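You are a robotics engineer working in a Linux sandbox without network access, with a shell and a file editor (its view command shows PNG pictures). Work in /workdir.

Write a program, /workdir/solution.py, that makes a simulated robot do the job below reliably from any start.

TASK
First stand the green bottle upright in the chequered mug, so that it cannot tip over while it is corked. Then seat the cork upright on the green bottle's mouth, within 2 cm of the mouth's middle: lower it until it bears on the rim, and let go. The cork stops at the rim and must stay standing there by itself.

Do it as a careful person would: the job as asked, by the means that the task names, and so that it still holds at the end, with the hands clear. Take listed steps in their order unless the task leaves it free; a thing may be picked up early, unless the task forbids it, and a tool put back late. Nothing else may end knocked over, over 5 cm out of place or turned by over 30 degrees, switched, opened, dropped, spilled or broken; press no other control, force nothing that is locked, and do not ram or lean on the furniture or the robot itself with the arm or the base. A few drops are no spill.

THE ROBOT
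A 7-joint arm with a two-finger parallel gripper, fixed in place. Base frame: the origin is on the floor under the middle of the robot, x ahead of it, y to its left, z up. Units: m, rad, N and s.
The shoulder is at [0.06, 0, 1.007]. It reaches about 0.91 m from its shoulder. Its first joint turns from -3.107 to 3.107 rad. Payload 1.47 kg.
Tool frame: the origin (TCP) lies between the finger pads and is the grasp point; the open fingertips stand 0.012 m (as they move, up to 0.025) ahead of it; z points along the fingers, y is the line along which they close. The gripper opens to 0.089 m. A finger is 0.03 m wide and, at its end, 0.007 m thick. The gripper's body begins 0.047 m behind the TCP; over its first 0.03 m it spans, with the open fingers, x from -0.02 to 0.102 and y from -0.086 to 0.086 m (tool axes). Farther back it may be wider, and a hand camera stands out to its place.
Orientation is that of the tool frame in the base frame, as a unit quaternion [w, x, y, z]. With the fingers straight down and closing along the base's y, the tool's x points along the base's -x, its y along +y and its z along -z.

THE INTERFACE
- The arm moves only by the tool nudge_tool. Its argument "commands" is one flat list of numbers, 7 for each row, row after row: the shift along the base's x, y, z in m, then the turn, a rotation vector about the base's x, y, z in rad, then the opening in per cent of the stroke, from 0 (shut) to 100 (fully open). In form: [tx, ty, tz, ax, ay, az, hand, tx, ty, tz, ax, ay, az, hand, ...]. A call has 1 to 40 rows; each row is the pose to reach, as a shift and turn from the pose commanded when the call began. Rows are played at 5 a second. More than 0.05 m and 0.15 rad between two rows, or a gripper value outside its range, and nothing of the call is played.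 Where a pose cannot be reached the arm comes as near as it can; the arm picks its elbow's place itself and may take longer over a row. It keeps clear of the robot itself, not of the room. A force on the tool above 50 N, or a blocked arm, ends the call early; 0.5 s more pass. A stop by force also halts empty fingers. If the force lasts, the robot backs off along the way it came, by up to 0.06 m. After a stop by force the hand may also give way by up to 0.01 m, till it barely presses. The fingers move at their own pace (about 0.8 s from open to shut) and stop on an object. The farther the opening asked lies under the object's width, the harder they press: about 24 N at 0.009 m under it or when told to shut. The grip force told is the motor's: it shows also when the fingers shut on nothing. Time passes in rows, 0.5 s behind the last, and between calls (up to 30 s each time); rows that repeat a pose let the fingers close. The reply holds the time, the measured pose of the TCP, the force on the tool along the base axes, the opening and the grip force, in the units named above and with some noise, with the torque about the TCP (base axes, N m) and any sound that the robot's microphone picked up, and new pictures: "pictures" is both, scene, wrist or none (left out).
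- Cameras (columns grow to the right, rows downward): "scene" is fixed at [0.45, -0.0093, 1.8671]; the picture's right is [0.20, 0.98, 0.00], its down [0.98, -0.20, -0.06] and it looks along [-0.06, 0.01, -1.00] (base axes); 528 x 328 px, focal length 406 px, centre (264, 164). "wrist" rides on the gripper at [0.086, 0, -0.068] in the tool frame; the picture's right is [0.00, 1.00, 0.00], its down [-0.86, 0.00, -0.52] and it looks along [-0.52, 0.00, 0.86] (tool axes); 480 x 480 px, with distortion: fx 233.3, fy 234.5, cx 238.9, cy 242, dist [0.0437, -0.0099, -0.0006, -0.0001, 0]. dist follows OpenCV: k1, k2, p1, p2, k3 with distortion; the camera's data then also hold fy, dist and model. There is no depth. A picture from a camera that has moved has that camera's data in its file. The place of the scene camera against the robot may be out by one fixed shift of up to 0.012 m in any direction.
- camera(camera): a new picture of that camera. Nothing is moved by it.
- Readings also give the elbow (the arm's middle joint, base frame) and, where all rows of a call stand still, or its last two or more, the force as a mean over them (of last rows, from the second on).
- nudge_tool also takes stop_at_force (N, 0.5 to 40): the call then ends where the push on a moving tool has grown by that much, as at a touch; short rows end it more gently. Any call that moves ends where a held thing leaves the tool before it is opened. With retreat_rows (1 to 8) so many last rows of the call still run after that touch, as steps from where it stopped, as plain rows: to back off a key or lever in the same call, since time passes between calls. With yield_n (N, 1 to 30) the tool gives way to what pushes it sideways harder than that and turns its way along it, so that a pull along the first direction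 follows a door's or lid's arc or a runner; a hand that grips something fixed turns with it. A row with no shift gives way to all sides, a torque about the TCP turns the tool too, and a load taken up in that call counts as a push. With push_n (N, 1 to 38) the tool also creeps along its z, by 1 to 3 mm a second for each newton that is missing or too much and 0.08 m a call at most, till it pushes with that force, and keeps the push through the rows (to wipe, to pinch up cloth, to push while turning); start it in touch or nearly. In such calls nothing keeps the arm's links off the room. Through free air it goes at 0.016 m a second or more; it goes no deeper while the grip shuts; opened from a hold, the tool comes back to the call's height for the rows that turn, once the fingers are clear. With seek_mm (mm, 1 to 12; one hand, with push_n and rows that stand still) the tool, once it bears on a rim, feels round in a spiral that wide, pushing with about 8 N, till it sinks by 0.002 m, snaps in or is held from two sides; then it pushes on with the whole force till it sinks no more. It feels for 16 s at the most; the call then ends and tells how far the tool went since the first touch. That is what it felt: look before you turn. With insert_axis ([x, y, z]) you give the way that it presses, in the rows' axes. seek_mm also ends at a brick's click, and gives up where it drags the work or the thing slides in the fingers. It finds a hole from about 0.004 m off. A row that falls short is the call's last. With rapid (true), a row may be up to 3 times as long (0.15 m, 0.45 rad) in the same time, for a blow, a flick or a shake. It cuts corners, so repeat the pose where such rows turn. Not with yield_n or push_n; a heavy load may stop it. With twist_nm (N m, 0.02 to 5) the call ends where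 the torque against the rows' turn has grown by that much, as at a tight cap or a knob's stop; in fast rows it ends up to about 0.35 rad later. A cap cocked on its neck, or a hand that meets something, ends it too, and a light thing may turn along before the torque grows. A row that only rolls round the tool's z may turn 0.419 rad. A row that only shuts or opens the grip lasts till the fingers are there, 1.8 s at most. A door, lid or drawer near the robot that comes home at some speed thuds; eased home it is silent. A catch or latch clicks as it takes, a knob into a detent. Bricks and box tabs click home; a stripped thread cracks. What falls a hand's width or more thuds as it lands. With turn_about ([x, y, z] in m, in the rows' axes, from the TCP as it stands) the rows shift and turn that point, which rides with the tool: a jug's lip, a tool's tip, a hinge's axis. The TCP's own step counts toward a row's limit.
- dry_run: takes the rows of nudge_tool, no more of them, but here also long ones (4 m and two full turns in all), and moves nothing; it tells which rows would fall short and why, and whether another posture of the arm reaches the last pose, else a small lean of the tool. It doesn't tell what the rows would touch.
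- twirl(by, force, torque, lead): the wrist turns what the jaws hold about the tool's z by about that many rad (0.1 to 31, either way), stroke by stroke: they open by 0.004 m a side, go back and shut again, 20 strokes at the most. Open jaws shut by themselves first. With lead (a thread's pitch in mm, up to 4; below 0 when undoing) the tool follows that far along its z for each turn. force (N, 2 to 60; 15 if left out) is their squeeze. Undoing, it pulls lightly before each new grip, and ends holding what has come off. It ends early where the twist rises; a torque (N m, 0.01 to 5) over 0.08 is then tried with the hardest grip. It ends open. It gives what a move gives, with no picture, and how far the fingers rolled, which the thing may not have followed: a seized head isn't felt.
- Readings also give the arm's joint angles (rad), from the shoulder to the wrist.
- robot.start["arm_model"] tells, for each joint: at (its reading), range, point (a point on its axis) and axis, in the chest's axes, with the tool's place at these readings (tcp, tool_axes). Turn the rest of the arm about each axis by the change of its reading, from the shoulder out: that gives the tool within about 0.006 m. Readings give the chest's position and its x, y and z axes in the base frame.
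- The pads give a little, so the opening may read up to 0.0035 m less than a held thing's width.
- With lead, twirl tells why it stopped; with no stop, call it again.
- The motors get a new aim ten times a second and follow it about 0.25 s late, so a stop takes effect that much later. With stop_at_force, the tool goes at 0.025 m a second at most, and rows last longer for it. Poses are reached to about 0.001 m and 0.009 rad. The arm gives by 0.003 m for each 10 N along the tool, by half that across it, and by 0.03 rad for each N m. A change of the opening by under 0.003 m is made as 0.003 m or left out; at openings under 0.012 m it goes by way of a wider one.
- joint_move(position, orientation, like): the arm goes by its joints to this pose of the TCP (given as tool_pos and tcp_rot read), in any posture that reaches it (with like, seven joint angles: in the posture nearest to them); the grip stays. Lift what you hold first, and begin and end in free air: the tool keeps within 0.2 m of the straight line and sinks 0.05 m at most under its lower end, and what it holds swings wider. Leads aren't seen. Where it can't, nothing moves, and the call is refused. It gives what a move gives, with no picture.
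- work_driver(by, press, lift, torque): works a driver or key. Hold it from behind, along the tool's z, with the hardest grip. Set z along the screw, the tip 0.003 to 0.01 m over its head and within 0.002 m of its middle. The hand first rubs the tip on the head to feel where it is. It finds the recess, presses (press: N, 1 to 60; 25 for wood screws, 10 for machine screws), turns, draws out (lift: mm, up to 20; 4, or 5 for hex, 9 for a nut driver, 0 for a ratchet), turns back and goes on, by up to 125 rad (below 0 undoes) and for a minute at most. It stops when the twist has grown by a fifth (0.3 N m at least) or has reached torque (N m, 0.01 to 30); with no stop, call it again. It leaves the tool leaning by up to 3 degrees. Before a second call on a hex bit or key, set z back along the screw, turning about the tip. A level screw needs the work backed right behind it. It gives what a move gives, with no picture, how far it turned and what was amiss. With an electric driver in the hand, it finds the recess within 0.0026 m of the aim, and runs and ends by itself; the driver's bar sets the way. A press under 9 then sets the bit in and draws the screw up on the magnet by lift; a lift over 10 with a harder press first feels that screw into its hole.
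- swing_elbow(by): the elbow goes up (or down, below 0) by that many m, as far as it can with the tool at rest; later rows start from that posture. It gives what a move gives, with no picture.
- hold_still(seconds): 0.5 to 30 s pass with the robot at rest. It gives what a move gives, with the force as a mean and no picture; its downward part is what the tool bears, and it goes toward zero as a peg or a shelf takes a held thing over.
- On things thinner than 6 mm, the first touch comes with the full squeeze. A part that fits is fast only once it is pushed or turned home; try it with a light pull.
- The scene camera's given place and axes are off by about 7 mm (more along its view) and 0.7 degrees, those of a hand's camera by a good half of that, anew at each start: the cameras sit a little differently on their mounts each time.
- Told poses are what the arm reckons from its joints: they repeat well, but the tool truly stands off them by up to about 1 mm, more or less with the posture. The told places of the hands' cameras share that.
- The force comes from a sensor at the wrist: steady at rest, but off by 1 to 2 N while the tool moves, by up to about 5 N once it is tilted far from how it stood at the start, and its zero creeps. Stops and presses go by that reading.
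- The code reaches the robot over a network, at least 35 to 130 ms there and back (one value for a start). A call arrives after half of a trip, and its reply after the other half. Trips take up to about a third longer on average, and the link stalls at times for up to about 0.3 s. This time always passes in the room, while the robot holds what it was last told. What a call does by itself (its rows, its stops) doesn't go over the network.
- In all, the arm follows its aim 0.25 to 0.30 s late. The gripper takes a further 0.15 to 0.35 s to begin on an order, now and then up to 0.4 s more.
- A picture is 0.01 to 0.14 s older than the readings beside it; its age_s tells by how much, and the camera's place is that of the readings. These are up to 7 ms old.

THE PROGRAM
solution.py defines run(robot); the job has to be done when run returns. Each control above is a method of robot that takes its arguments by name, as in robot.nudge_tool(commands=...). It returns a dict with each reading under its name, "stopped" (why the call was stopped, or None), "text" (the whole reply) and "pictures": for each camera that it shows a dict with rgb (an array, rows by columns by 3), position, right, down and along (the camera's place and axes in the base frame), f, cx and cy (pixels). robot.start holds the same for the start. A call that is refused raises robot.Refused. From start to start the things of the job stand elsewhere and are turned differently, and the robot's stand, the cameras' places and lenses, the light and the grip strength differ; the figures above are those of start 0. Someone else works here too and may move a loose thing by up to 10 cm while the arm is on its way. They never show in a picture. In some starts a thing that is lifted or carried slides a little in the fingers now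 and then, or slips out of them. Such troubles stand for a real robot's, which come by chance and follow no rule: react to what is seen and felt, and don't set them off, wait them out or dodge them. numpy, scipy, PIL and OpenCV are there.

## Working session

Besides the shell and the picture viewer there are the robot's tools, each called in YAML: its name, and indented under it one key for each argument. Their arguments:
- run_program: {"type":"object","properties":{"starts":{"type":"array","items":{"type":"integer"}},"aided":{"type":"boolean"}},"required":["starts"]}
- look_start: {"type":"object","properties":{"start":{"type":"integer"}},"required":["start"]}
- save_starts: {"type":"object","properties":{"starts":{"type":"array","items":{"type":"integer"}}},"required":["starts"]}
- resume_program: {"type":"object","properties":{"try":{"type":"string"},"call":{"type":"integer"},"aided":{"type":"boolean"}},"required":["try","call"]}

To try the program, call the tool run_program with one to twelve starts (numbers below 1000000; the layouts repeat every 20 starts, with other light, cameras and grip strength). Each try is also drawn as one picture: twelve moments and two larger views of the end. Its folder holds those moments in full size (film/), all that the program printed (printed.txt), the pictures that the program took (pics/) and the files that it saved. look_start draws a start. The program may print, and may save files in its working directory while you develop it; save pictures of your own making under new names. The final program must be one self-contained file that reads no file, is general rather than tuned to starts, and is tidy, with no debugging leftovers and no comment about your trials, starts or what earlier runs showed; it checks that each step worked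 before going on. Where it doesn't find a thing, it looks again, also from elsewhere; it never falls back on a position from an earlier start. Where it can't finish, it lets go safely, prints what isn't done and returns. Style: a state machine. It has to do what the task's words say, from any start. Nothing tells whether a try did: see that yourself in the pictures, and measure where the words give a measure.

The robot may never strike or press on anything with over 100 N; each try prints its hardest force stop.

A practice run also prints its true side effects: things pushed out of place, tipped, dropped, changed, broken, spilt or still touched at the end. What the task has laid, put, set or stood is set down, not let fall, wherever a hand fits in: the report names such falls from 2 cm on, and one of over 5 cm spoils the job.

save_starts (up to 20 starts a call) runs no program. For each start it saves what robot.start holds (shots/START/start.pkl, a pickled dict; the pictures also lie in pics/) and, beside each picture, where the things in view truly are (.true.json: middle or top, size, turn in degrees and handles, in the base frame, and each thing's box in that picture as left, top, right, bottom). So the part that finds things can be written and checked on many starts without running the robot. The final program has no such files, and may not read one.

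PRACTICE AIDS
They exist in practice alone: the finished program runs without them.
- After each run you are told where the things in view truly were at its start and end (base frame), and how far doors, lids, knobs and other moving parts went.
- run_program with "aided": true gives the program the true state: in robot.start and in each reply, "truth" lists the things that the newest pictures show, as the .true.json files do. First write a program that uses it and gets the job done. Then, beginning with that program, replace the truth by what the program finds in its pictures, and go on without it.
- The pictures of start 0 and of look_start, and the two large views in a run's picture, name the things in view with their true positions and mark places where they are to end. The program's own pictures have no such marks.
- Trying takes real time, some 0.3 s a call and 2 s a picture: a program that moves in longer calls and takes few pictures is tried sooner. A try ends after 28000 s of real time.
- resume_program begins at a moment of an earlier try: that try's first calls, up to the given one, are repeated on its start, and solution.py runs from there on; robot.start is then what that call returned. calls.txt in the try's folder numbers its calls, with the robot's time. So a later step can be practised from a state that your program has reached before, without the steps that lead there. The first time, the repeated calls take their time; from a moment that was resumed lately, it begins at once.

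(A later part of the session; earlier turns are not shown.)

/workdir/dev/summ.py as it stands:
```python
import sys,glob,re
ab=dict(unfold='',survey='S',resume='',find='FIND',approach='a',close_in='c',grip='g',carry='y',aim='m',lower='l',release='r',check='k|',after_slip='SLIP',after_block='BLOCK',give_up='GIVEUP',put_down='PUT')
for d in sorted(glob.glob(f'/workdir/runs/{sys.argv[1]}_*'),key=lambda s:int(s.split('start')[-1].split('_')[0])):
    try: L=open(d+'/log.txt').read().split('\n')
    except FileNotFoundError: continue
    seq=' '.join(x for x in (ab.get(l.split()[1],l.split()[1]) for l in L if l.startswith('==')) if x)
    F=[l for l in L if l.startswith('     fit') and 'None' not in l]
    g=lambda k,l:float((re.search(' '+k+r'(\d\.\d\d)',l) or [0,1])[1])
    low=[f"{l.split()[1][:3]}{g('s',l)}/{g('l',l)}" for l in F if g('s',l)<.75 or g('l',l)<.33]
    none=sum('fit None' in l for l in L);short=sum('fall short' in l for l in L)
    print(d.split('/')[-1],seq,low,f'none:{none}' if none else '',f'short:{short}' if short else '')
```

run_program:
  starts: [109,110,113,114,117]
  aided: true

```text
start 109: the program ran to its end; ended at 231 s after 120 calls; force stops 0; side effects: none; picture: runs/019_start109/film.png
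truly, at the start (base frame, m): deposit bottle middle [0.38, -0.305, 0.862], turned -126.0 degrees; table mug top [0.53, 0.01, 0.758], turned -75.0 degrees; bottle cork middle [0.45, 0.3, 0.765], turned -90.0 degrees
truly, at the end (base frame, m): deposit bottle middle [0.529, 0.009, 0.87], turned -143.0 degrees; bottle cork middle [0.531, 0.01, 0.998], turned -126.0 degrees; chequered mug middle [0.535, -0.008, 0.802], turned -75.0 degrees; place mat middle [0.496, 0.024, 0.751], turned -90.0 degrees
The green bottle has slipped out of the fingers.
The green bottle stands in the mug and the cork stands on its mouth.

start 110: the program ran to its end; ended at 428 s after 193 calls; force stops 0; side effects: none; picture: runs/019_start110/film.png
truly, at the start (base frame, m): deposit bottle middle [0.662, -0.219, 0.862], turned 8.0 degrees; table mug top [0.58, 0.06, 0.758], turned -75.0 degrees; bottle cork middle [0.5, 0.35, 0.765], turned -90.0 degrees; chequered mug middle [0.585, 0.042, 0.802], turned -75.0 degrees; place mat middle [0.546, 0.073, 0.751], turned -90.0 degrees; deposit bottle middle [0.75, 0.35, 0.862], turned -90.0 degrees
truly, at the end (base frame, m): deposit bottle middle [0.579, 0.058, 0.87], turned -46.0 degrees; bottle cork middle [0.578, 0.058, 0.998], turned -122.0 degrees; chequered mug middle [0.585, 0.042, 0.802], turned -75.0 degrees; place mat middle [0.546, 0.073, 0.751], turned -90.0 degrees
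The green bottle has slipped out of the fingers.
The green bottle has slipped out of the fingers.
The green bottle has slipped out of the fingers.
The green bottle stands in the mug and the cork stands on its mouth.

start 113: the program ran to its end; ended at 146 s after 76 calls; force stops 0; side effects: none; picture: runs/019_start113/film.png
truly, at the start (base frame, m): deposit bottle middle [0.543, -0.352, 0.862], turned 62.0 degrees; table mug top [0.63, 0.06, 0.758], turned -75.0 degrees; bottle cork middle [0.55, 0.35, 0.765], turned -90.0 degrees; chequered mug middle [0.635, 0.042, 0.802], turned -75.0 degrees
truly, at the end (base frame, m): deposit bottle middle [0.63, 0.059, 0.87], turned 89.0 degrees; bottle cork middle [0.629, 0.058, 0.998], turned -119.0 degrees; chequered mug middle [0.635, 0.042, 0.802], turned -75.0 degrees; place mat middle [0.596, 0.073, 0.751], turned -90.0 degrees
The green bottle has slipped out of the fingers.
The green bottle stands in the mug and the cork stands on its mouth.

start 114: the program ran to its end; ended at 326 s after 223 calls; force stops 17, the hardest at 54 N; side effects: none; picture: runs/019_start114/film.png
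truly, at the start (base frame, m): deposit bottle middle [0.406, -0.226, 0.862], turned -64.0 degrees; table mug top [0.58, 0.06, 0.758], turned -75.0 degrees; bottle cork middle [0.5, 0.35, 0.765], turned -90.0 degrees
truly, at the end (base frame, m): deposit bottle middle [0.626, -0.195, 0.78], turned -82.0 degrees; table mug top [0.58, 0.06, 0.758], turned -75.0 degrees; bottle cork middle [0.5, 0.35, 0.765], turned -90.0 degrees; chequered mug middle [0.585, 0.042, 0.802], turned -75.0 degrees; place mat middle [0.546, 0.073, 0.751], turned -90.0 degrees
The green bottle has slipped out of the fingers.
The green bottle is not in the mug and the cork is not on the bottle: the step 'resume' keeps failing.

start 117: the program ran to its end; ended at 86 s after 54 calls; force stops 0; side effects: none; picture: runs/019_start117/film.png
truly, at the start (base frame, m): deposit bottle middle [0.708, -0.365, 0.862], turned -90.0 degrees; table mug top [0.63, 0.01, 0.758], turned -75.0 degrees; bottle cork middle [0.55, 0.3, 0.765], turned -90.0 degrees
truly, at the end (base frame, m): deposit bottle middle [0.636, 0.01, 0.87], turned -59.0 degrees; bottle cork middle [0.637, 0.01, 0.998], turned -121.0 degrees; chequered mug middle [0.635, -0.008, 0.802], turned -75.0 degrees; place mat middle [0.596, 0.023, 0.751], turned -90.0 degrees
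The green bottle stands in the mug and the cork stands on its mouth.
```

```bash
cd /workdir/dev; python3 summ.py 019; cut -c1-190 ../runs/019_start114/log.txt | grep -v dry | awk '/== DROP/{f=1} f' | sed -n '1,130p'
```

```text
019_start109 S a c g DROP SLIP FIND a c g y m l r a c g y m l r a c g y m l r k| a c g y m l r k| []  
019_start110 S a c g DROP SLIP FIND a c g y BLOCK SLIP FIND a c g y m l r a c g y SLIP FIND a c g y m l r a c g l r a c g l r a c g y m l r k| a c g y m l r k| []  
019_start113 S a c g DROP SLIP FIND a c g y m l r k| a c g y m l r k| []  
019_start114 S a c g l r a c g l r a c g DROP SLIP FIND a c g y m l y m l y m BLOCK y m BLOCK y m BLOCK y m BLOCK y m BLOCK y m BLOCK y m BLOCK y m BLOCK y m BLOCK y m BLOCK y m BLOCK y m BLOCK y m BLOCK y m BLOCK y m BLOCK y m BLOCK y m BLOCK y m BLOCK y m BLOCK y m BLOCK y m BLOCK y m BLOCK y m BLOCK y m BLOCK y m BLOCK y m BLOCK GIVEUP []  
019_start117 S a c g DROP BLOCK y m l r k| a c g y m l r k| []  
== DROP bottle
  #42 nudge_tool t64.6 [0.4823, -0.2153, 0.9763] w0.0275 F[-0.4, -0.8, -3.0] q[ 0.  -0.2 -0.5  2.3  0.2  0.7  2.4]  
  #43 nudge_tool t66.7 [0.5779, -0.2008, 0.9513] w0.0275 F[0.4, -0.3, -3.2] q[ 0.1  0.4 -0.5  1.6  0.2  1.3  2.5]  
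  #44 nudge_tool t68.9 [0.5778, -0.2011, 0.9515] w0.0875 F[-0.2, -0.7, -0.4] q[ 0.1  0.4 -0.5  1.6  0.2  1.3  2.5]  
  #45 nudge_tool t70.4 [0.5774, -0.2005, 1.0318] w0.0875 F[-0.1, -0.2, -0.2] q[ 0.1  0.4 -0.5  1.4  0.1  1.5  2.5]  
  #46 hold_still t73.9 [0.5774, -0.2004, 1.0315] w0.0875 F[0.0, -0.3, -0.2] q[ 0.1  0.4 -0.5  1.4  0.1  1.5  2.5]  
== after_slip green bottle
  #47 nudge_tool t76.0 [0.5494, -0.0499, 1.0999] w0.0875 F[-0.3, -0.4, -0.3] q[ 0.3  0.1 -0.4  1.6  0.   1.5  2.6]  
  #48 nudge_tool t77.2 [0.5495, -0.0497, 1.0998] w0.0875 F[-0.2, -0.3, -0.3] q[ 0.3  0.1 -0.4  1.6  0.   1.5  2.6]  
== resume green bottle
== find green bottle
  #50 nudge_tool t78.3 [0.5495, -0.0497, 1.0999] w0.0875 F[-0.2, -0.4, -0.3] q[ 0.3  0.1 -0.4  1.6  0.   1.5  2.6]  
  #51 shot 14 b[0.625, -0.194, 0.78]90 m[0.58, 0.06, 0.758] c[0.5, 0.35, 0.765]0
  #53 nudge_tool t80.8 [0.3881, -0.1424, 1.1002] w0.0875 F[-0.2, -0.4, 0.0] q[ 0.1 -0.5 -0.4  2.1 -0.2  1.5  2.8]  
  #54 shot 15 b[0.625, -0.194, 0.78]90 m[0.58, 0.06, 0.758] c[0.5, 0.35, 0.765]0
  #56 nudge_tool t83.2 [0.4294, -0.3245, 1.0999] w0.0875 F[-0.2, -0.3, 0.0] q[-0.   0.1 -0.7  1.6  0.   1.5  2.6]  
  #57 shot 16 b[0.625, -0.194, 0.78]90 m[0.58, 0.06, 0.758] c[0.5, 0.35, 0.765]0
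     search green bottle 0.25 True 3 8 42.1s
     fit bottle [ 0.5128 -0.2093  0.7792] ax[0.989 0.145 0.   ] s0.99 l0.76 d [ -65.7 -269.2   21.2]
== resume green bottle
== approach green bottle
  #58 nudge_tool t114.5 [0.4258, -0.3212, 1.1497] w0.0875 F[-0.1, -0.3, -0.3] q[-0.   0.1 -0.8  1.4  0.1  1.6  2.6]  
  #59 joint_move t118.8 [0.4524, -0.1487, 1.1497] w0.0875 F[-0.3, -0.1, -0.5] q[-0.4 -0.2  0.   1.7  0.   1.6 -0.5]  
  #61 nudge_tool t122.4 [0.5852, -0.1986, 0.8463] w0.0875 F[0.2, -0.6, -0.1] q[-0.5  0.3  0.1  2.2  1.2  0.3 -1.6]  
  #62 shot 17 b[0.625, -0.194, 0.78]90 m[0.58, 0.06, 0.758] c[0.5, 0.35, 0.765]0
     fit bottle [ 0.5153 -0.211   0.7792] ax[0.99  0.144 0.   ] s0.99 l0.73 d [ 2.5 -1.8  0. ]
== close_in green bottle
  #63 nudge_tool t130.2 [0.6317, -0.1944, 0.7834] w0.0875 F[0.0, -0.7, 0.2] q[-0.5  0.5  0.2  2.   1.3  0.2 -1.7]  
  #64 shot 18 b[0.625, -0.194, 0.78]90 m[0.58, 0.06, 0.758] c[0.5, 0.35, 0.765]0
     fit bottle [ 0.5143 -0.21    0.7792] ax[0.99  0.138 0.   ] s0.99 l0.75 d [-1.  1.  0.]
== grip green bottle
  #65 nudge_tool t135.4 [0.6317, -0.1945, 0.7835] w0.0589 F[-0.4, -0.5, 0.1] q[-0.5  0.5  0.2  2.   1.3  0.2 -1.7]  
  #66 nudge_tool t136.8 [0.6315, -0.194, 0.8136] w0.0589 F[-0.4, -0.6, -3.0] q[-0.4  0.5  0.1  2.   1.2  0.2 -1.6]  
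  #67 shot 19 b[0.625, -0.195, 0.81]90 m[0.58, 0.06, 0.758] c[0.5, 0.35, 0.765]0
     fit bottle [-0.0996 -0.0005 -0.0644] ax[0.819 0.011 0.573] s0.97 inhand d [-0.1 -0.5  0. ]
== carry green bottle
  #69 nudge_tool t143.1 [0.5384, -0.2893, 1.0178] w0.0589 F[-0.2, -0.5, -3.0] q[-0.2  0.1 -0.2  1.9 -0.7  1.1  1.6]  
  #70 nudge_tool t145.9 [0.5223, -0.3045, 0.8231] w0.0589 F[0.2, -0.1, -2.9] q[-0.2  0.5 -0.2  1.9 -0.7  0.9  2. ]  
  #71 shot 20 b[0.525, -0.298, 0.818]84 m[0.58, 0.06, 0.758] c[0.5, 0.35, 0.765]0
     fit bottle [-0.0988 -0.0015 -0.0618] ax[0.822 0.01  0.569] s0.89 inhand d [ 0.8 -0.9  2.6]
== aim green bottle
  #72 nudge_tool t147.6 [0.5223, -0.3028, 0.8001] w0.0589 F[0.2, -0.5, -3.2] q[-0.2  0.5 -0.2  1.9 -0.7  0.8  2.1]  
  #73 shot 21 b[0.525, -0.296, 0.795]84 m[0.58, 0.06, 0.758] c[0.5, 0.35, 0.765]0
     fit bottle [-0.0998 -0.0016 -0.0608] ax[0.824 0.009 0.566] s0.91 inhand d [-1.  -0.1  1. ]
== lower green bottle
  #74 nudge_tool t149.3 [0.5233, -0.3031, 0.7962] w0.0589 F[-0.1, -0.4, -2.9] q[-0.2  0.6 -0.2  1.9 -0.7  0.8  2.1] stopped in row 4: the force on the tool changed by as much as was aske 
  #75 shot 22 b[0.526, -0.296, 0.791]84 m[0.58, 0.06, 0.758] c[0.5, 0.35, 0.765]0
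     fit bottle [-0.0997 -0.0011 -0.06  ] ax[0.826 0.006 0.564] s0.89 inhand d [0.1 0.5 0.7]
  #76 nudge_tool t150.8 [0.5222, -0.3022, 0.8252] w0.0589 F[0.1, -0.3, -2.8] q[-0.2  0.5 -0.2  1.9 -0.7  0.9  2. ]  
== resume green bottle
== carry green bottle
  #78 nudge_tool t156.7 [0.4499, -0.208, 0.8255] w0.0589 F[-0.4, -0.3, -2.7] q[-0.1  0.5 -0.3  1.8 -0.2  1.4  2.7]  
  #79 shot 23 b[0.457, -0.207, 0.82]80 m[0.58, 0.06, 0.758] c[0.5, 0.35, 0.765]0
     fit bottle [-0.1002 -0.0013 -0.0621] ax[0.827 0.011 0.562] s0.81 inhand d [-0.4 -0.1 -2.1]
== aim green bottle
  #80 nudge_tool t158.4 [0.4485, -0.2078, 0.7999] w0.0589 F[-0.2, 0.2, -0.4] q[-0.1  0.6 -0.3  1.8 -0.1  1.3  2.7]  
  #81 shot 24 b[0.456, -0.207, 0.795]82 m[0.58, 0.06, 0.758] c[0.5, 0.35, 0.765]0
     fit bottle [-0.0997 -0.0016 -0.0645] ax[0.829 0.013 0.558] s0.79 inhand d [ 0.4 -0.4 -2.4]
== lower green bottle
  #82 nudge_tool t159.7 [0.448, -0.2077, 0.7997] w0.0589 F[-0.3, -0.1, -2.8] q[-0.1  0.6 -0.3  1.8 -0.1  1.3  2.7] stopped in row 2: the force on the tool changed by as much as was aske 
  #83 shot 25 b[0.456, -0.207, 0.794]82 m[0.58, 0.06, 0.758] c[0.5, 0.35, 0.765]0
     fit bottle [-0.0993 -0.002  -0.0687] ax[0.832 0.014 0.554] s0.87 inhand d [ 0.4 -0.4 -4.2]
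  #84 nudge_tool t161.2 [0.4488, -0.2076, 0.826] w0.0589 F[-0.4, -0.1, -3.2] q[-0.1  0.5 -0.3  1.8 -0.2  1.4  2.7]  
== resume green bottle
== carry green bottle
  #86 nudge_tool t162.5 [0.4505, -0.2072, 0.7881] w0.0589 F[-0.6, -1.1, 0.7] q[-0.1  0.6 -0.3  1.8 -0.1  1.3  2.7]  
  #87 shot 26 b[0.458, -0.206, 0.783]88 m[0.58, 0.06, 0.758] c[0.5, 0.35, 0.765]0
     fit bottle [-0.1011 -0.0009 -0.068 ] ax[0.834 0.006 0.552] s0.97 inhand d [-1.8  1.1  0.7]
== aim green bottle
  #88 nudge_tool t164.2 [0.4543, -0.2091, 0.7791] w0.0583 F[-6.7, 3.0, 33.0] q[-0.1  0.6 -0.3  1.8 -0.1  1.2  2.7]  
== after_block green bottle
  #89 nudge_tool t166.6 [0.4496, -0.2079, 0.8031] w0.0583 F[0.0, 0.0, -2.8] q[-0.1  0.6 -0.3  1.8 -0.1  1.3  2.7]  
== resume green bottle
== carry green bottle
  #91 nudge_tool t167.8 [0.4494, -0.2086, 0.7887] w0.0583 F[-0.3, -0.2, -2.9] q[-0.1  0.6 -0.3  1.8 -0.1  1.3  2.7]  
  #92 shot 27 b[0.457, -0.208, 0.789]89 m[0.58, 0.06, 0.758] c[0.5, 0.35, 0.765]0
     fit bottle [-0.0991  0.     -0.0703] ax[0.835 0.001 0.55 ] s1.00 inhand d [ 2.   0.9 -2.3]
== aim green bottle
  #93 nudge_tool t169.5 [0.4545, -0.2106, 0.7788] w0.0583 F[-6.3, 3.8, 34.7] q[-0.1  0.6 -0.3  1.8 -0.1  1.2  2.7]  
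== after_block green bottle
  #94 nudge_tool t171.9 [0.4492, -0.2087, 0.801] w0.0583 F[-0.5, -0.6, -2.9] q[-0.1  0.6 -0.3  1.8 -0.1  1.3  2.7]  
== resume green bottle
== carry green bottle
  #96 nudge_tool t173.1 [0.4503, -0.2094, 0.7862] w0.0583 F[-0.5, 0.0, -2.7] q[-0.1  0.6 -0.3  1.8 -0.1  1.3  2.7]  
  #97 shot 28 b[0.457, -0.209, 0.787]88 m[0.58, 0.06, 0.758] c[0.5, 0.35, 0.765]0
     fit bottle [-0.0985  0.0003 -0.0723] ax[ 0.836 -0.001  0.548] s1.00 inhand d [ 0.6  0.3 -1.9]
== aim green bottle
  #98 nudge_tool t174.7 [0.4551, -0.2111, 0.7782] w0.0583 F[-10.4, 4.9, 44.2] q[-0.1  0.6 -0.3  1.8 -0.1  1.2  2.7]  
== after_block green bottle
  #99 nudge_tool t177.1 [0.4489, -0.2091, 0.7985] w0.0583 F[-0.5, -0.3, -3.0] q[-0.1  0.6 -0.3  1.8 -0.1  1.3  2.7]  
== resume green bottle
== carry green bottle
  #101 nudge_tool t178.3 [0.4497, -0.2093, 0.7833] w0.0583 F[-0.5, -0.3, -2.5] q[-0.1  0.6 -0.3  1.8 -0.1  1.3  2.7]  
  #102 shot 29 b[0.456, -0.209, 0.784]88 m[0.58, 0.06, 0.758] c[0.5, 0.35, 0.765]0
     fit bottle [-0.0977  0.0003 -0.0732] ax[ 0.838 -0.001  0.546] s0.98 inhand d [ 0.8  0.1 -1. ]
== aim green bottle
  #103 nudge_tool t179.9 [0.4551, -0.2116, 0.778] w0.0583 F[-12.7, 6.4, 45.9] q[-0.1  0.6 -0.3  1.8 -0.1  1.2  2.7]  
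== after_block green bottle
  #104 nudge_tool t181.4 [0.455, -0.2121, 0.778] w0.0583 F[-1.4, -0.1, 0.0] q[-0.1  0.6 -0.3  1.8 -0.1  1.2  2.7] stopped in row 4: the force on the tool changed by as much as was aske 
== resume green bottle
== carry green bottle
  #106 nudge_tool t182.6 [0.45, -0.2097, 0.7823] w0.0583 F[0.3, -0.2, -1.0] q[-0.1  0.6 -0.3  1.8 -0.1  1.3  2.7]  
  #107 shot 30 b[0.457, -0.209, 0.784]88 m[0.58, 0.06, 0.758] c[0.5, 0.35, 0.765]0
     fit bottle [-0.0979  0.0002 -0.0736] ax[ 0.839 -0.002  0.544] s1.00 inhand d [-0.2 -0.1 -0.4]
== aim green bottle
  #108 nudge_tool t184.7 [0.4558, -0.2115, 0.7776] w0.0583 F[-0.5, -0.4, -1.4] q[-0.1  0.6 -0.3  1.9 -0.1  1.2  2.7] stopped in row 4: the force on the tool passed its limit at 50 N (the  
== after_block green bottle
  #109 nudge_tool t187.2 [0.4549, -0.2113, 0.8167] w0.0583 F[-0.1, 0.0, -2.9] q[-0.1  0.5 -0.3  1.8 -0.1  1.3  2.7]  
== resume green bottle
== carry green bottle
  #111 nudge_tool t188.5 [0.4502, -0.2096, 0.7828] w0.0583 F[-0.6, 0.1, 0.3] q[-0.1  0.6 -0.3  1.8 -0.1  1.2  2.7]  
  #112 shot 31 b[0.456, -0.209, 0.784]88 m[0.58, 0.06, 0.758] c[0.5, 0.35, 0.765]0
     fit bottle [-0.0975  0.0003 -0.0736] ax[ 0.841 -0.002  0.541] s0.98 inhand d [0.4 0.1 0. ]
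== aim green bottle
  #113 nudge_tool t190.3 [0.4565, -0.2115, 0.7773] w0.0583 F[-0.5, 0.0, -0.2] q[-0.1  0.6 -0.3  1.9 -0.1  1.2  2.7] stopped in row 4: the force on the tool passed its limit at 54 N (the  
== after_block green bottle
  #114 nudge_tool t192.7 [0.4561, -0.2112, 0.8165] w0.0583 F[-0.1, -0.1, -3.0] q[-0.1  0.5 -0.3  1.8 -0.1  1.3  2.7]  
== resume green bottle
== carry green bottle
  #116 nudge_tool t194.0 [0.4499, -0.2095, 0.7819] w0.0583 F[-1.1, -0.5, 1.1] q[-0.1  0.6 -0.3  1.8 -0.1  1.2  2.7]  
  #117 shot 32 b[0.456, -0.209, 0.784]88 m[0.58, 0.06, 0.758] c[0.5, 0.35, 0.765]0
     fit bottle [-0.0973  0.0006 -0.0733] ax[ 0.843 -0.004  0.538] s1.00 inhand d [0.1 0.3 0.3]
== aim green bottle
  #118 nudge_tool t195.8 [0.4563, -0.2124, 0.7775] w0.0583 F[0.5, -0.4, -1.6] q[-0.1  0.6 -0.3  1.9 -0.1  1.2  2.7] stopped in row 4: the force on the tool passed its limit at 53 N (the  
== after_block green bottle
  #119 nudge_tool t198.2 [0.455, -0.2121, 0.8169] w0.0583 F[-0.3, -0.2, -2.9] q[-0.1  0.5 -0.3  1.8 -0.1  1.3  2.7]  
== resume green bottle
== carry green bottle
  #121 nudge_tool t199.7 [0.4507, -0.2097, 0.7814] w0.0583 F[-0.9, -0.3, -0.3] q[-0.1  0.6 -0.3  1.8 -0.1  1.2  2.7]  
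  #122 shot 33 b[0.457, -0.209, 0.783]88 m[0.58, 0.06, 0.758] c[0.5, 0.35, 0.765]0
```

View /workdir/runs/019_start114/film.png

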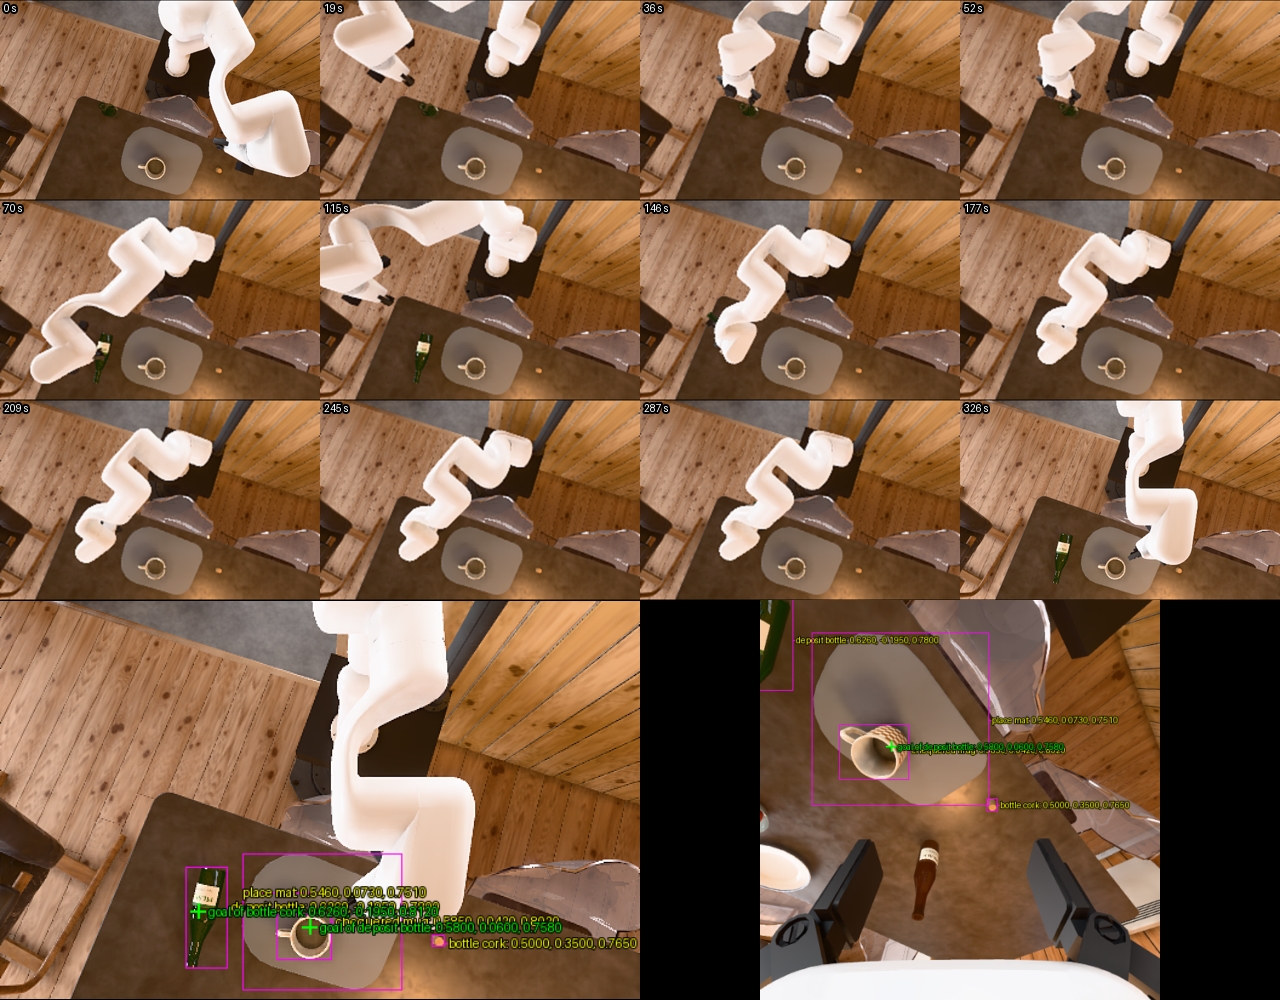

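```bash
cd /workdir/dev; cut -c1-200 ../runs/019_start110/log.txt | grep -v dry | awk '/== DROP/{f=1} f' | sed -n '18,215p' | grep -v "^== resume"
```

```text
  #28 nudge_tool t71.3 [0.4429, -0.3009, 1.1502] w0.0888 F[0.3, 0.1, -0.4] q[-0.2  0.1 -0.6  1.4  0.1  1.6  2.6]  
  #29 joint_move t75.9 [0.4674, -0.1003, 1.1505] w0.0888 F[0.0, 0.0, -0.3] q[-0.  -0.2 -0.2  1.7 -0.   1.6 -0.7]  
  #31 nudge_tool t80.2 [0.747, -0.1695, 0.8451] w0.0888 F[0.7, -0.3, 0.3] q[-0.3  0.7  0.   1.6  0.8  0.6 -1.4]  
  #32 shot 9 b[0.782, -0.154, 0.78]90 m[0.58, 0.06, 0.758] c[0.5, 0.35, 0.765]0
     fit bottle [ 0.6811 -0.204   0.7792] ax[0.899 0.439 0.   ] s0.98 l0.72 d [-0.2 -2.6  0. ]
== close_in green bottle
  #33 nudge_tool t87.4 [0.7868, -0.1527, 0.7845] w0.0888 F[1.0, -0.5, 0.2] q[-0.3  0.9  0.   1.4  0.8  0.5 -1.4]  
  #34 shot 10 b[0.782, -0.154, 0.78]90 m[0.58, 0.06, 0.758] c[0.5, 0.35, 0.765]0
     fit bottle [ 0.6803 -0.2029  0.7792] ax[0.902 0.432 0.   ] s0.99 l0.75 d [-0.8  1.   0. ]
== grip green bottle
  #35 nudge_tool t91.3 [0.7867, -0.1527, 0.7843] w0.0597 F[0.6, -0.5, 0.0] q[-0.3  0.9  0.   1.4  0.8  0.5 -1.4]  
  #36 nudge_tool t92.7 [0.7868, -0.1534, 0.8157] w0.0555 F[0.9, -0.4, 0.2] q[-0.3  0.9  0.   1.4  0.8  0.6 -1.3]  
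  #37 shot 11 b[0.784, -0.155, 0.779]90 m[0.58, 0.06, 0.758] c[0.5, 0.35, 0.765]0
     fit bottle [-0.1169  0.0026 -0.0365] ax[ 0.819 -0.02   0.573] s0.98 inhand d [-17.8   2.6  27. ]
== carry green bottle
  #39 nudge_tool t94.6 [0.7604, -0.1437, 0.9265] w0.0099 F[0.7, -0.4, -0.3] q[-0.2  0.6 -0.   1.5  0.7  0.7 -1.2] stopped in row 4: the held thing left the tool; the commanded pose is  
== after_block green bottle
  #40 nudge_tool t97.1 [0.76, -0.1441, 0.9668] w0.0 F[0.8, -0.4, -0.1] q[-0.2  0.6 -0.1  1.5  0.7  0.8 -1.1]  
== after_slip green bottle
  #41 nudge_tool t99.3 [0.6759, -0.1141, 1.1498] w0.0 F[0.9, -0.4, -0.2] q[-0.2  0.2 -0.1  1.5  0.5  1.  -0.9]  
  #42 joint_move t104.2 [0.4781, 0.0352, 1.1499] w0.0 F[-0.1, 0.3, -0.4] q[-0.  -0.2  0.1  1.7  0.   1.6  2.6]  
  #43 nudge_tool t105.9 [0.5806, 0.0442, 1.0995] w0.0 F[-0.2, -0.2, -0.1] q[ 0.   0.2  0.1  1.5 -0.   1.5  2.7]  
  #44 nudge_tool t108.1 [0.5804, 0.0442, 1.0997] w0.0888 F[-0.2, -0.2, -0.2] q[ 0.   0.2  0.1  1.5 -0.   1.5  2.7]  
== find green bottle
  #46 nudge_tool t109.3 [0.5803, 0.0444, 1.1008] w0.0888 F[-0.1, 0.0, -0.3] q[ 0.   0.2  0.1  1.5 -0.   1.5  2.7]  
  #47 shot 12 b[0.784, -0.146, 0.78]90 m[0.58, 0.06, 0.758] c[0.5, 0.35, 0.765]0
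  #49 nudge_tool t111.8 [0.4412, -0.0802, 1.0994] w0.0888 F[-0.2, 0.2, -0.1] q[-0.1 -0.3 -0.1  2.  -0.   1.5  2.7]  
  #50 shot 13 b[0.784, -0.146, 0.78]90 m[0.58, 0.06, 0.758] c[0.5, 0.35, 0.765]0
  #52 nudge_tool t114.2 [0.5194, -0.2496, 1.1006] w0.0888 F[-0.1, -0.3, -0.2] q[-0.3  0.2 -0.3  1.4  0.   1.5  2.6]  
  #53 shot 14 b[0.784, -0.146, 0.78]90 m[0.58, 0.06, 0.758] c[0.5, 0.35, 0.765]0
     search green bottle 0.25 True 3 8 33.8s
     fit bottle [ 0.6846 -0.1981  0.7792] ax[0.886 0.464 0.   ] s0.98 l0.68 d [ 104.2 -257.6   21.2]
== approach green bottle
  #54 nudge_tool t145.8 [0.487, -0.2322, 1.15] w0.0888 F[-0.1, 0.0, -0.3] q[-0.2  0.1 -0.3  1.4  0.   1.6  2.6]  
  #55 joint_move t150.4 [0.4683, -0.097, 1.1499] w0.0888 F[-0.1, -0.1, -0.4] q[-0.3 -0.2  0.1  1.7  0.   1.6 -0.7]  
  #57 nudge_tool t154.6 [0.7496, -0.1648, 0.8466] w0.0888 F[1.0, -0.5, 0.0] q[-0.4  0.7  0.2  1.6  0.6  0.5 -1.3]  
  #58 shot 15 b[0.784, -0.146, 0.78]90 m[0.58, 0.06, 0.758] c[0.5, 0.35, 0.765]0
     fit bottle [ 0.685  -0.2     0.7792] ax[0.885 0.466 0.   ] s0.98 l0.71 d [ 0.4 -1.9  0. ]
== close_in green bottle
  #59 nudge_tool t162.1 [0.7888, -0.1454, 0.7831] w0.0888 F[0.7, -0.3, 0.0] q[-0.4  0.9  0.2  1.4  0.6  0.5 -1.3]  
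  #60 shot 16 b[0.784, -0.146, 0.78]90 m[0.58, 0.06, 0.758] c[0.5, 0.35, 0.765]0
     fit bottle [ 0.6842 -0.199   0.7792] ax[0.888 0.46  0.   ] s0.99 l0.73 d [-0.8  1.   0. ]
== grip green bottle
  #61 nudge_tool t166.6 [0.7887, -0.1454, 0.7834] w0.0588 F[0.5, -0.2, -0.1] q[-0.4  0.9  0.2  1.4  0.6  0.5 -1.3]  
  #62 nudge_tool t168.0 [0.7884, -0.1452, 0.8128] w0.0588 F[0.6, 0.0, -3.0] q[-0.4  0.9  0.2  1.4  0.6  0.5 -1.3]  
  #63 shot 17 b[0.785, -0.147, 0.809]90 m[0.58, 0.06, 0.758] c[0.5, 0.35, 0.765]0
     fit bottle [-0.0989  0.0002 -0.0638] ax[0.822 0.006 0.569] s0.98 inhand d [-0.   0.2 -0.3]
== carry green bottle
  #65 nudge_tool t174.2 [0.5999, -0.2216, 1.0179] w0.0588 F[-0.4, 0.8, -2.7] q[ 0.1  0.1 -0.4  1.9 -0.6  0.8  1.3]  
  #66 nudge_tool t177.9 [0.5414, -0.2596, 0.823] w0.0588 F[-0.5, 0.5, -3.1] q[ 0.1  0.5 -0.4  1.9 -0.6  0.8  2. ]  
  #67 shot 18 b[0.543, -0.255, 0.818]86 m[0.58, 0.06, 0.758] c[0.5, 0.35, 0.765]0
     fit bottle [-0.0994  0.0002 -0.0624] ax[ 0.824 -0.001  0.566] s0.86 inhand d [-0.6  0.   1.4]
== aim green bottle
  #68 nudge_tool t179.6 [0.5417, -0.2606, 0.7992] w0.0588 F[-0.7, 1.2, -2.7] q[ 0.1  0.6 -0.4  1.9 -0.6  0.8  2. ]  
  #69 shot 19 b[0.543, -0.256, 0.794]86 m[0.58, 0.06, 0.758] c[0.5, 0.35, 0.765]0
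     fit bottle [-0.0988  0.0014 -0.06  ] ax[ 0.826 -0.008  0.564] s0.84 inhand d [0.6 1.2 2.4]
== lower green bottle
  #70 nudge_tool t181.7 [0.5425, -0.2601, 0.7913] w0.0588 F[-0.8, 0.9, -2.7] q[ 0.1  0.6 -0.4  1.9 -0.6  0.7  2. ] stopped in row 6: the force on the tool changed by as much as was aske 
  #71 shot 20 b[0.544, -0.255, 0.786]86 m[0.58, 0.06, 0.758] c[0.5, 0.35, 0.765]0
     fit bottle [-0.0991  0.0013 -0.0601] ax[ 0.827 -0.007  0.563] s0.86 inhand d [-0.3 -0.1 -0.1]
== release green bottle
  #72 nudge_tool t183.8 [0.543, -0.2594, 0.7912] w0.0888 F[-0.8, 0.7, -0.3] q[ 0.1  0.6 -0.4  1.9 -0.6  0.7  2. ]  
  #73 nudge_tool t185.6 [0.5533, -0.2243, 0.845] w0.0888 F[-0.8, 1.2, -0.2] q[ 0.2  0.5 -0.4  1.9 -0.5  0.9  2. ]  
  #74 nudge_tool t186.9 [0.5533, -0.2243, 0.8449] w0.0888 F[-0.8, 1.0, -0.3] q[ 0.2  0.5 -0.4  1.9 -0.5  0.9  2. ]  
== approach green bottle
  #75 nudge_tool t190.0 [0.5324, -0.2211, 1.1501] w0.0888 F[-0.7, 1.2, 0.0] q[ 0.2  0.2 -0.4  1.4 -0.5  1.6  1.6]  
  #76 joint_move t194.7 [0.4218, -0.2124, 1.1496] w0.0888 F[-0.2, 0.3, -0.5] q[-0.3 -0.2 -0.2  1.7 -0.   1.6 -1.8]  
  #78 nudge_tool t198.2 [0.5367, -0.2798, 0.8464] w0.0888 F[0.4, -0.2, 0.0] q[-0.6  0.5 -0.1  1.7  0.5  1.2 -2.3]  
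  #79 shot 21 b[0.544, -0.255, 0.78]90 m[0.58, 0.06, 0.758] c[0.5, 0.35, 0.765]0
     fit bottle [ 0.5748 -0.1488  0.7792] ax[-0.273 -0.962  0.   ] s0.97 l0.72 d [ 1.8 -0.4  0. ]
== close_in green bottle
  #80 nudge_tool t205.5 [0.5454, -0.2511, 0.7832] w0.0888 F[0.1, -0.5, 0.3] q[-0.5  0.6 -0.1  1.8  0.6  1.  -2.3]  
  #81 shot 22 b[0.544, -0.255, 0.78]90 m[0.58, 0.06, 0.758] c[0.5, 0.35, 0.765]0
     fit bottle [ 0.5757 -0.151   0.7792] ax[-0.281 -0.96   0.   ] s0.81 l0.64 d [ 0.8 -2.1  0. ]
== grip green bottle
  #82 nudge_tool t210.1 [0.5453, -0.2515, 0.7834] w0.0588 F[-0.1, -0.5, 0.5] q[-0.5  0.6 -0.1  1.8  0.6  1.  -2.3]  
  #83 nudge_tool t211.5 [0.546, -0.2517, 0.8134] w0.0588 F[0.2, -0.4, -2.7] q[-0.5  0.6 -0.1  1.7  0.5  1.1 -2.2]  
  #84 shot 23 b[0.545, -0.255, 0.809]90 m[0.58, 0.06, 0.758] c[0.5, 0.35, 0.765]0
     fit bottle [0.0933 0.0003 0.0482] ax[-0.911  0.001 -0.413] s0.76 inhand d [-0.3  0.3  0.4]
== carry green bottle
  #86 nudge_tool t213.7 [0.5364, -0.244, 0.9276] w0.0 F[0.5, 0.1, 0.0] q[-0.5  0.4 -0.1  1.7  0.5  1.3 -2.1] stopped in row 4: the held thing left the tool; the commanded pose is  
== after_slip green bottle
  #87 nudge_tool t216.1 [0.489, -0.2076, 1.1499] w0.0 F[0.5, -0.3, -0.4] q[-0.5  0.1 -0.1  1.4  0.4  1.8 -1.9]  
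  #88 joint_move t222.0 [0.4725, -0.0788, 1.1497] w0.0 F[0.0, 0.0, -0.4] q[-0.2 -0.2  0.   1.7  0.   1.6  2.6]  
  #89 nudge_tool t223.7 [0.561, -0.0956, 1.1] w0.0 F[-0.3, -0.1, -0.1] q[-0.2  0.1  0.   1.5  0.   1.5  2.7]  
  #90 nudge_tool t226.0 [0.5608, -0.0956, 1.1001] w0.0888 F[0.0, -0.3, -0.4] q[-0.2  0.1  0.   1.5  0.   1.5  2.7]  
== find green bottle
  #92 nudge_tool t227.1 [0.5608, -0.0956, 1.1001] w0.0888 F[-0.1, 0.1, -0.1] q[-0.2  0.1  0.   1.5  0.   1.5  2.7]  
  #93 shot 24 b[0.544, -0.258, 0.78]90 m[0.58, 0.06, 0.758] c[0.5, 0.35, 0.765]0
  #95 nudge_tool t229.6 [0.3929, -0.1762, 1.0996] w0.0888 F[0.1, 0.3, 0.0] q[-0.3 -0.3 -0.1  2.  -0.   1.5  2.7]  
  #96 shot 25 b[0.544, -0.258, 0.78]90 m[0.58, 0.06, 0.758] c[0.5, 0.35, 0.765]0
  #98 nudge_tool t232.2 [0.4207, -0.3606, 1.1008] w0.0888 F[0.1, 0.1, 0.1] q[-0.5  0.1 -0.3  1.5  0.   1.5  2.6]  
  #99 shot 26 b[0.544, -0.258, 0.78]90 m[0.58, 0.06, 0.758] c[0.5, 0.35, 0.765]0
     search green bottle 0.25 True 3 8 21.9s
     fit bottle [ 0.5763 -0.152   0.7792] ax[-0.308 -0.952  0.   ] s1.00 l0.63 d [  -4.1 -211.5   21.2]
== approach green bottle
  #100 nudge_tool t256.3 [0.4032, -0.3438, 1.1499] w0.0888 F[-0.2, -0.1, -0.5] q[-0.5  0.1 -0.3  1.4  0.   1.6  2.6]  
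  #101 joint_move t262.1 [0.4208, -0.2145, 1.1502] w0.0888 F[0.2, -0.2, -0.2] q[-0.4 -0.2 -0.1  1.7 -0.   1.6 -1.8]  
  #103 nudge_tool t265.6 [0.5347, -0.2812, 0.8457] w0.0888 F[0.7, -0.3, 0.2] q[-0.5  0.5 -0.2  1.7  0.5  1.2 -2.2]  
  #104 shot 27 b[0.544, -0.258, 0.78]90 m[0.58, 0.06, 0.758] c[0.5, 0.35, 0.765]0
     fit bottle [ 0.5783 -0.1526  0.7792] ax[-0.31  -0.951  0.   ] s0.96 l0.72 d [ 2.  -0.6  0. ]
== close_in green bottle
  #105 nudge_tool t273.1 [0.5457, -0.2541, 0.783] w0.0888 F[0.6, -0.6, 0.3] q[-0.5  0.6 -0.1  1.8  0.6  1.  -2.3]  
  #106 shot 28 b[0.544, -0.258, 0.78]90 m[0.58, 0.06, 0.758] c[0.5, 0.35, 0.765]0
     fit bottle [ 0.5789 -0.155   0.7792] ax[-0.317 -0.949  0.   ] s0.83 l0.62 d [ 0.6 -2.4  0. ]
== grip green bottle
  #107 nudge_tool t278.0 [0.5453, -0.2538, 0.7832] w0.0597 F[0.3, -0.3, 0.1] q[-0.5  0.6 -0.1  1.8  0.6  1.  -2.3]  
  #108 nudge_tool t279.4 [0.5452, -0.2544, 0.8134] w0.0597 F[0.4, -0.3, -3.0] q[-0.5  0.6 -0.2  1.8  0.6  1.1 -2.2]  
  #109 shot 29 b[0.544, -0.258, 0.81]90 m[0.58, 0.06, 0.758] c[0.5, 0.35, 0.765]0
     fit bottle [0.0935 0.0007 0.0482] ax[-0.909 -0.002 -0.416] s0.84 inhand d [0.6 0.7 0.5]
== carry green bottle
  #111 nudge_tool t285.7 [0.5356, -0.2512, 1.076] w0.0591 F[-0.5, 0.7, -3.2] q[-0.2 -0.1 -0.1  1.9 -0.6  1.  -1.9]  
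  #112 nudge_tool t289.7 [0.5397, -0.2578, 0.8956] w0.0591 F[-0.2, 1.0, -2.5] q[-0.3  0.1 -0.   2.4 -2.1  0.7 -0.6]  
  #113 shot 30 b[0.542, -0.261, 0.9]1 m[0.58, 0.06, 0.758] c[0.5, 0.35, 0.765]0
     fit bottle [0.0924 0.0003 0.0486] ax[-0.91   0.    -0.416] s0.87 inhand d [-1.  -0.4  0.4]
== aim green bottle
  #114 nudge_tool t291.4 [0.54, -0.2572, 0.8689] w0.0591 F[-0.4, 1.4, -2.4] q[-0.3  0.2 -0.   2.4 -2.2  0.8 -0.5]  
  #115 shot 31 b[0.542, -0.26, 0.873]2 m[0.58, 0.06, 0.758] c[0.5, 0.35, 0.765]0
     fit bottle [0.0925 0.0003 0.0484] ax[-0.91   0.003 -0.414] s0.86 inhand d [ 0.  -0.  -0.2]
== lower green bottle
  #116 nudge_tool t293.7 [0.5393, -0.2578, 0.8593] w0.0591 F[-0.3, 1.0, 0.3] q[-0.3  0.2 -0.   2.4 -2.2  0.8 -0.5] stopped in row 7: the force on the tool changed by as much as was aske 
  #117 shot 32 b[0.541, -0.261, 0.863]2 m[0.58, 0.06, 0.758] c[0.5, 0.35, 0.765]0
     fit bottle [0.0927 0.0005 0.0487] ax[-0.911  0.003 -0.413] s0.86 inhand d [0.2 0.2 0.4]
== release green bottle
  #118 nudge_tool t295.8 [0.5393, -0.2578, 0.8593] w0.0888 F[0.1, 1.0, 0.4] q[-0.3  0.2 -0.   2.4 -2.2  0.8 -0.5]  
  #119 nudge_tool t297.7 [0.5069, -0.2082, 0.8856] w0.0888 F[0.0, 1.0, 0.2] q[-0.2  0.   0.   2.5 -2.1  0.8 -0.5]  
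  #120 nudge_tool t298.9 [0.507, -0.2085, 0.8855] w0.0888 F[-0.2, 1.3, 0.3] q[-0.2  0.   0.   2.5 -2.1  0.8 -0.5]  
== approach green bottle
  #121 nudge_tool t301.8 [0.5058, -0.2076, 1.1509] w0.0888 F[0.0, 1.4, 0.4] q[-0.2 -0.5 -0.   2.4 -1.3  0.7 -1.5]  
  #122 joint_move t307.3 [0.4243, -0.209, 1.1499] w0.0888 F[-0.1, 0.0, -0.1] q[-0.5 -0.2  0.   1.7  0.   1.6  2.6]  
  #124 nudge_tool t309.4 [0.5181, -0.2619, 1.0121] w0.0888 F[0.4, -0.2, -0.2] q[-0.5 -0.1 -0.1  2.1  0.3  0.8  2.4]  
  #125 shot 33 b[0.544, -0.263, 0.862]0 m[0.58, 0.06, 0.758] c[0.5, 0.35, 0.765]0
     fit bottle [ 0.5425 -0.2627  0.75  ] ax[0. 0. 1.] s0.87 l0.63 d [-0.8 -0.2  0. ]
== close_in green bottle
  #126 nudge_tool t316.9 [0.5427, -0.2625, 0.9498] w0.0888 F[0.2, -0.2, 0.3] q[-0.5  0.1 -0.   2.1  0.3  0.6  2.4]  
  #127 shot 34 b[0.544, -0.263, 0.862]0 m[0.58, 0.06, 0.758] c[0.5, 0.35, 0.765]0
     fit bottle [ 0.5435 -0.2628  0.75  ] ax[0. 0. 1.] s0.86 l0.59 d [ 1.  -0.1  0. ]
== grip green bottle
  #128 nudge_tool t322.9 [0.5427, -0.2621, 0.9502] w0.0276 F[0.6, -0.7, 0.0] q[-0.5  0.1 -0.   2.1  0.3  0.6  2.4]  
  #129 nudge_tool t324.5 [0.5429, -0.2631, 0.981] w0.0273 F[0.7, -0.9, 1.3] q[-0.5  0.  -0.   2.1  0.3  0.7  2.4]  
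  #130 shot 35 b[0.542, -0.263, 0.863]0 m[0.58, 0.06, 0.758] c[0.5, 0.35, 0.765]0
     fit bottle [0.0869 0.0003 0.2094] ax[-0.381 -0.001 -0.925] s0.88 inhand d [12.2  0.3 23.7]
== lower green bottle
  #131 nudge_tool t326.0 [0.5428, -0.2628, 0.9811] w0.0273 F[0.6, -1.0, 0.4] q[-0.5  0.  -0.   2.1  0.3  0.7  2.4] stopped in row 3: the force on the tool changed by as much as was aske 
  #132 shot 36 b[0.542, -0.263, 0.863]0 m[0.58, 0.06, 0.758] c[0.5, 0.35, 0.765]0
     fit bottle [0.0883 0.0007 0.2135] ax[-0.38  -0.003 -0.925] s0.84 inhand d [1.4 0.4 4.1]
== release green bottle
  #133 nudge_tool t328.1 [0.5427, -0.2632, 0.981] w0.0624 F[0.4, 0.2, 0.1] q[-0.5  0.  -0.   2.1  0.3  0.7  2.4]  
  #134 nudge_tool t330.0 [0.5177, -0.2627, 1.0411] w0.0624 F[0.3, -0.3, 0.2] q[-0.5 -0.1 -0.1  2.   0.3  0.9  2.4]  
  #135 nudge_tool t331.6 [0.5178, -0.2626, 1.0411] w0.0885 F[0.4, 0.0, -0.1] q[-0.5 -0.1 -0.1  2.   0.3  0.9  2.4]  
== approach green bottle
  #137 nudge_tool t333.0 [0.5165, -0.2625, 1.0126] w0.0885 F[0.4, -0.2, -0.1] q[-0.5 -0.1 -0.1  2.1  0.3  0.8  2.4]  
  #138 shot 37 b[0.542, -0.263, 0.862]0 m[0.58, 0.06, 0.758] c[0.5, 0.35, 0.765]0
     fit bottle [ 0.5415 -0.2623  0.75  ] ax[0. 0. 1.] s0.85 l0.64 d [-0.5  0.8  0. ]
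== close_in green bottle
  #139 nudge_tool t340.9 [0.5418, -0.2625, 0.95] w0.0885 F[0.4, -0.6, 0.0] q[-0.5  0.1 -0.1  2.1  0.3  0.6  2.4]  
  #140 shot 38 b[0.542, -0.263, 0.862]0 m[0.58, 0.06, 0.758] c[0.5, 0.35, 0.765]0
     fit bottle [ 0.5422 -0.2623  0.75  ] ax[0. 0. 1.] s0.83 l0.59 d [0.7 0.  0. ]
== grip green bottle
  #141 nudge_tool t347.6 [0.5416, -0.2624, 0.9498] w0.0276 F[0.1, -0.4, 0.1] q[-0.5  0.1 -0.1  2.1  0.3  0.6  2.4]  
  #142 nudge_tool t349.1 [0.5419, -0.2624, 0.9796] w0.0273 F[0.2, 0.3, -0.2] q[-0.5  0.  -0.1  2.1  0.3  0.7  2.4]  
  #143 shot 39 b[0.537, -0.262, 0.863]0 m[0.58, 0.06, 0.758] c[0.5, 0.35, 0.765]0
     fit bottle [ 0.0819 -0.0016  0.2115] ax[-0.366  0.008 -0.931] s0.80 inhand d [ 7.2 -1.6 26.2]
== lower green bottle
  #144 nudge_tool t350.6 [0.542, -0.2623, 0.9796] w0.0273 F[0.6, 0.3, -0.4] q[-0.5  0.  -0.1  2.1  0.3  0.7  2.4] stopped in row 3: the force on the tool changed by as much as was aske 
  #145 shot 40 b[0.537, -0.262, 0.863]0 m[0.58, 0.06, 0.758] c[0.5, 0.35, 0.765]0
     fit bottle [ 0.0816 -0.0016  0.2112] ax[-0.358  0.009 -0.934] s0.77 inhand d [-0.3  0.  -0.3]
== release green bottle
  #146 nudge_tool t352.7 [0.5421, -0.2623, 0.9796] w0.0627 F[0.3, -0.2, -0.4] q[-0.5  0.  -0.1  2.1  0.3  0.7  2.4]  
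  #147 nudge_tool t354.6 [0.5177, -0.2627, 1.04] w0.0627 F[0.4, 0.0, -0.1] q[-0.5 -0.1 -0.1  2.   0.3  0.9  2.4]  
  #148 nudge_tool t356.4 [0.5177, -0.2627, 1.04] w0.0888 F[0.4, -0.4, -0.2] q[-0.5 -0.1 -0.1  2.   0.3  0.9  2.4]  
== approach green bottle
  #150 nudge_tool t357.8 [0.5188, -0.2626, 1.0124] w0.0888 F[0.3, -0.1, -0.6] q[-0.5 -0.1 -0.1  2.1  0.3  0.8  2.4]  
  #151 shot 41 b[0.537, -0.261, 0.862]0 m[0.58, 0.06, 0.758] c[0.5, 0.35, 0.765]0
     fit bottle [ 0.5362 -0.2613  0.75  ] ax[0. 0. 1.] s0.88 l0.64 d [-7.1  1.9  0. ]
== close_in green bottle
  #152 nudge_tool t365.4 [0.5358, -0.2614, 0.9495] w0.0888 F[0.7, -0.3, -0.4] q[-0.5  0.1 -0.1  2.1  0.3  0.6  2.4]  
  #153 shot 42 b[0.537, -0.261, 0.862]0 m[0.58, 0.06, 0.758] c[0.5, 0.35, 0.765]0
     fit bottle [ 0.5369 -0.2611  0.75  ] ax[0. 0. 1.] s0.85 l0.59 d [0.7 0.2 0. ]
== grip green bottle
  #154 nudge_tool t371.6 [0.5358, -0.2614, 0.9497] w0.0276 F[0.2, 0.1, 0.1] q[-0.5  0.1 -0.1  2.1  0.3  0.6  2.4]  
  #155 nudge_tool t373.1 [0.5356, -0.2614, 0.98] w0.0276 F[0.4, -0.3, -2.9] q[-0.5  0.  -0.1  2.1  0.3  0.7  2.4]  
  #156 shot 43 b[0.537, -0.262, 0.893]0 m[0.58, 0.06, 0.758] c[0.5, 0.35, 0.765]0
     fit bottle [0.0732 0.     0.1884] ax[-0.371  0.003 -0.929] s0.87 inhand d [-0.2  0.   2.7]
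== carry green bottle
  #158 nudge_tool t376.7 [0.5969, -0.038, 1.0925] w0.0276 F[0.5, -0.2, -2.8] q[-0.3 -0.   0.1  1.8  0.3  1.1  2.3]  
  #159 shot 44 b[0.598, -0.037, 1.005]0 m[0.58, 0.06, 0.758] c[0.5, 0.35, 0.765]0
     fit bottle [0.0729 0.0004 0.1867] ax[-0.368 -0.    -0.93 ] s0.90 inhand d [-0.3  0.3 -1.8]
     fit ed mug [0.5784 0.0598 0.75  ] ax[0. 0. 1.] s0.93 l0.65 d [-2.   0.3  0. ]
== aim green bottle
  #160 nudge_tool t379.4 [0.5782, 0.0588, 1.0665] w0.0276 F[0.1, -0.3, -2.4] q[-0.2 -0.1  0.2  2.   0.3  1.   2.4]  
  #161 shot 45 b[0.579, 0.059, 0.976]0 m[0.58, 0.06, 0.758] c[0.5, 0.35, 0.765]0
     fit bottle [0.075  0.0003 0.1899] ax[-0.369  0.    -0.929] s0.91 inhand d [ 2.2 -0.   3.2]
     fit ed mug [0.5786 0.0585 0.75  ] ax[0. 0. 1.] s0.97 l0.73 d [ 0.2 -1.3  0. ]
```

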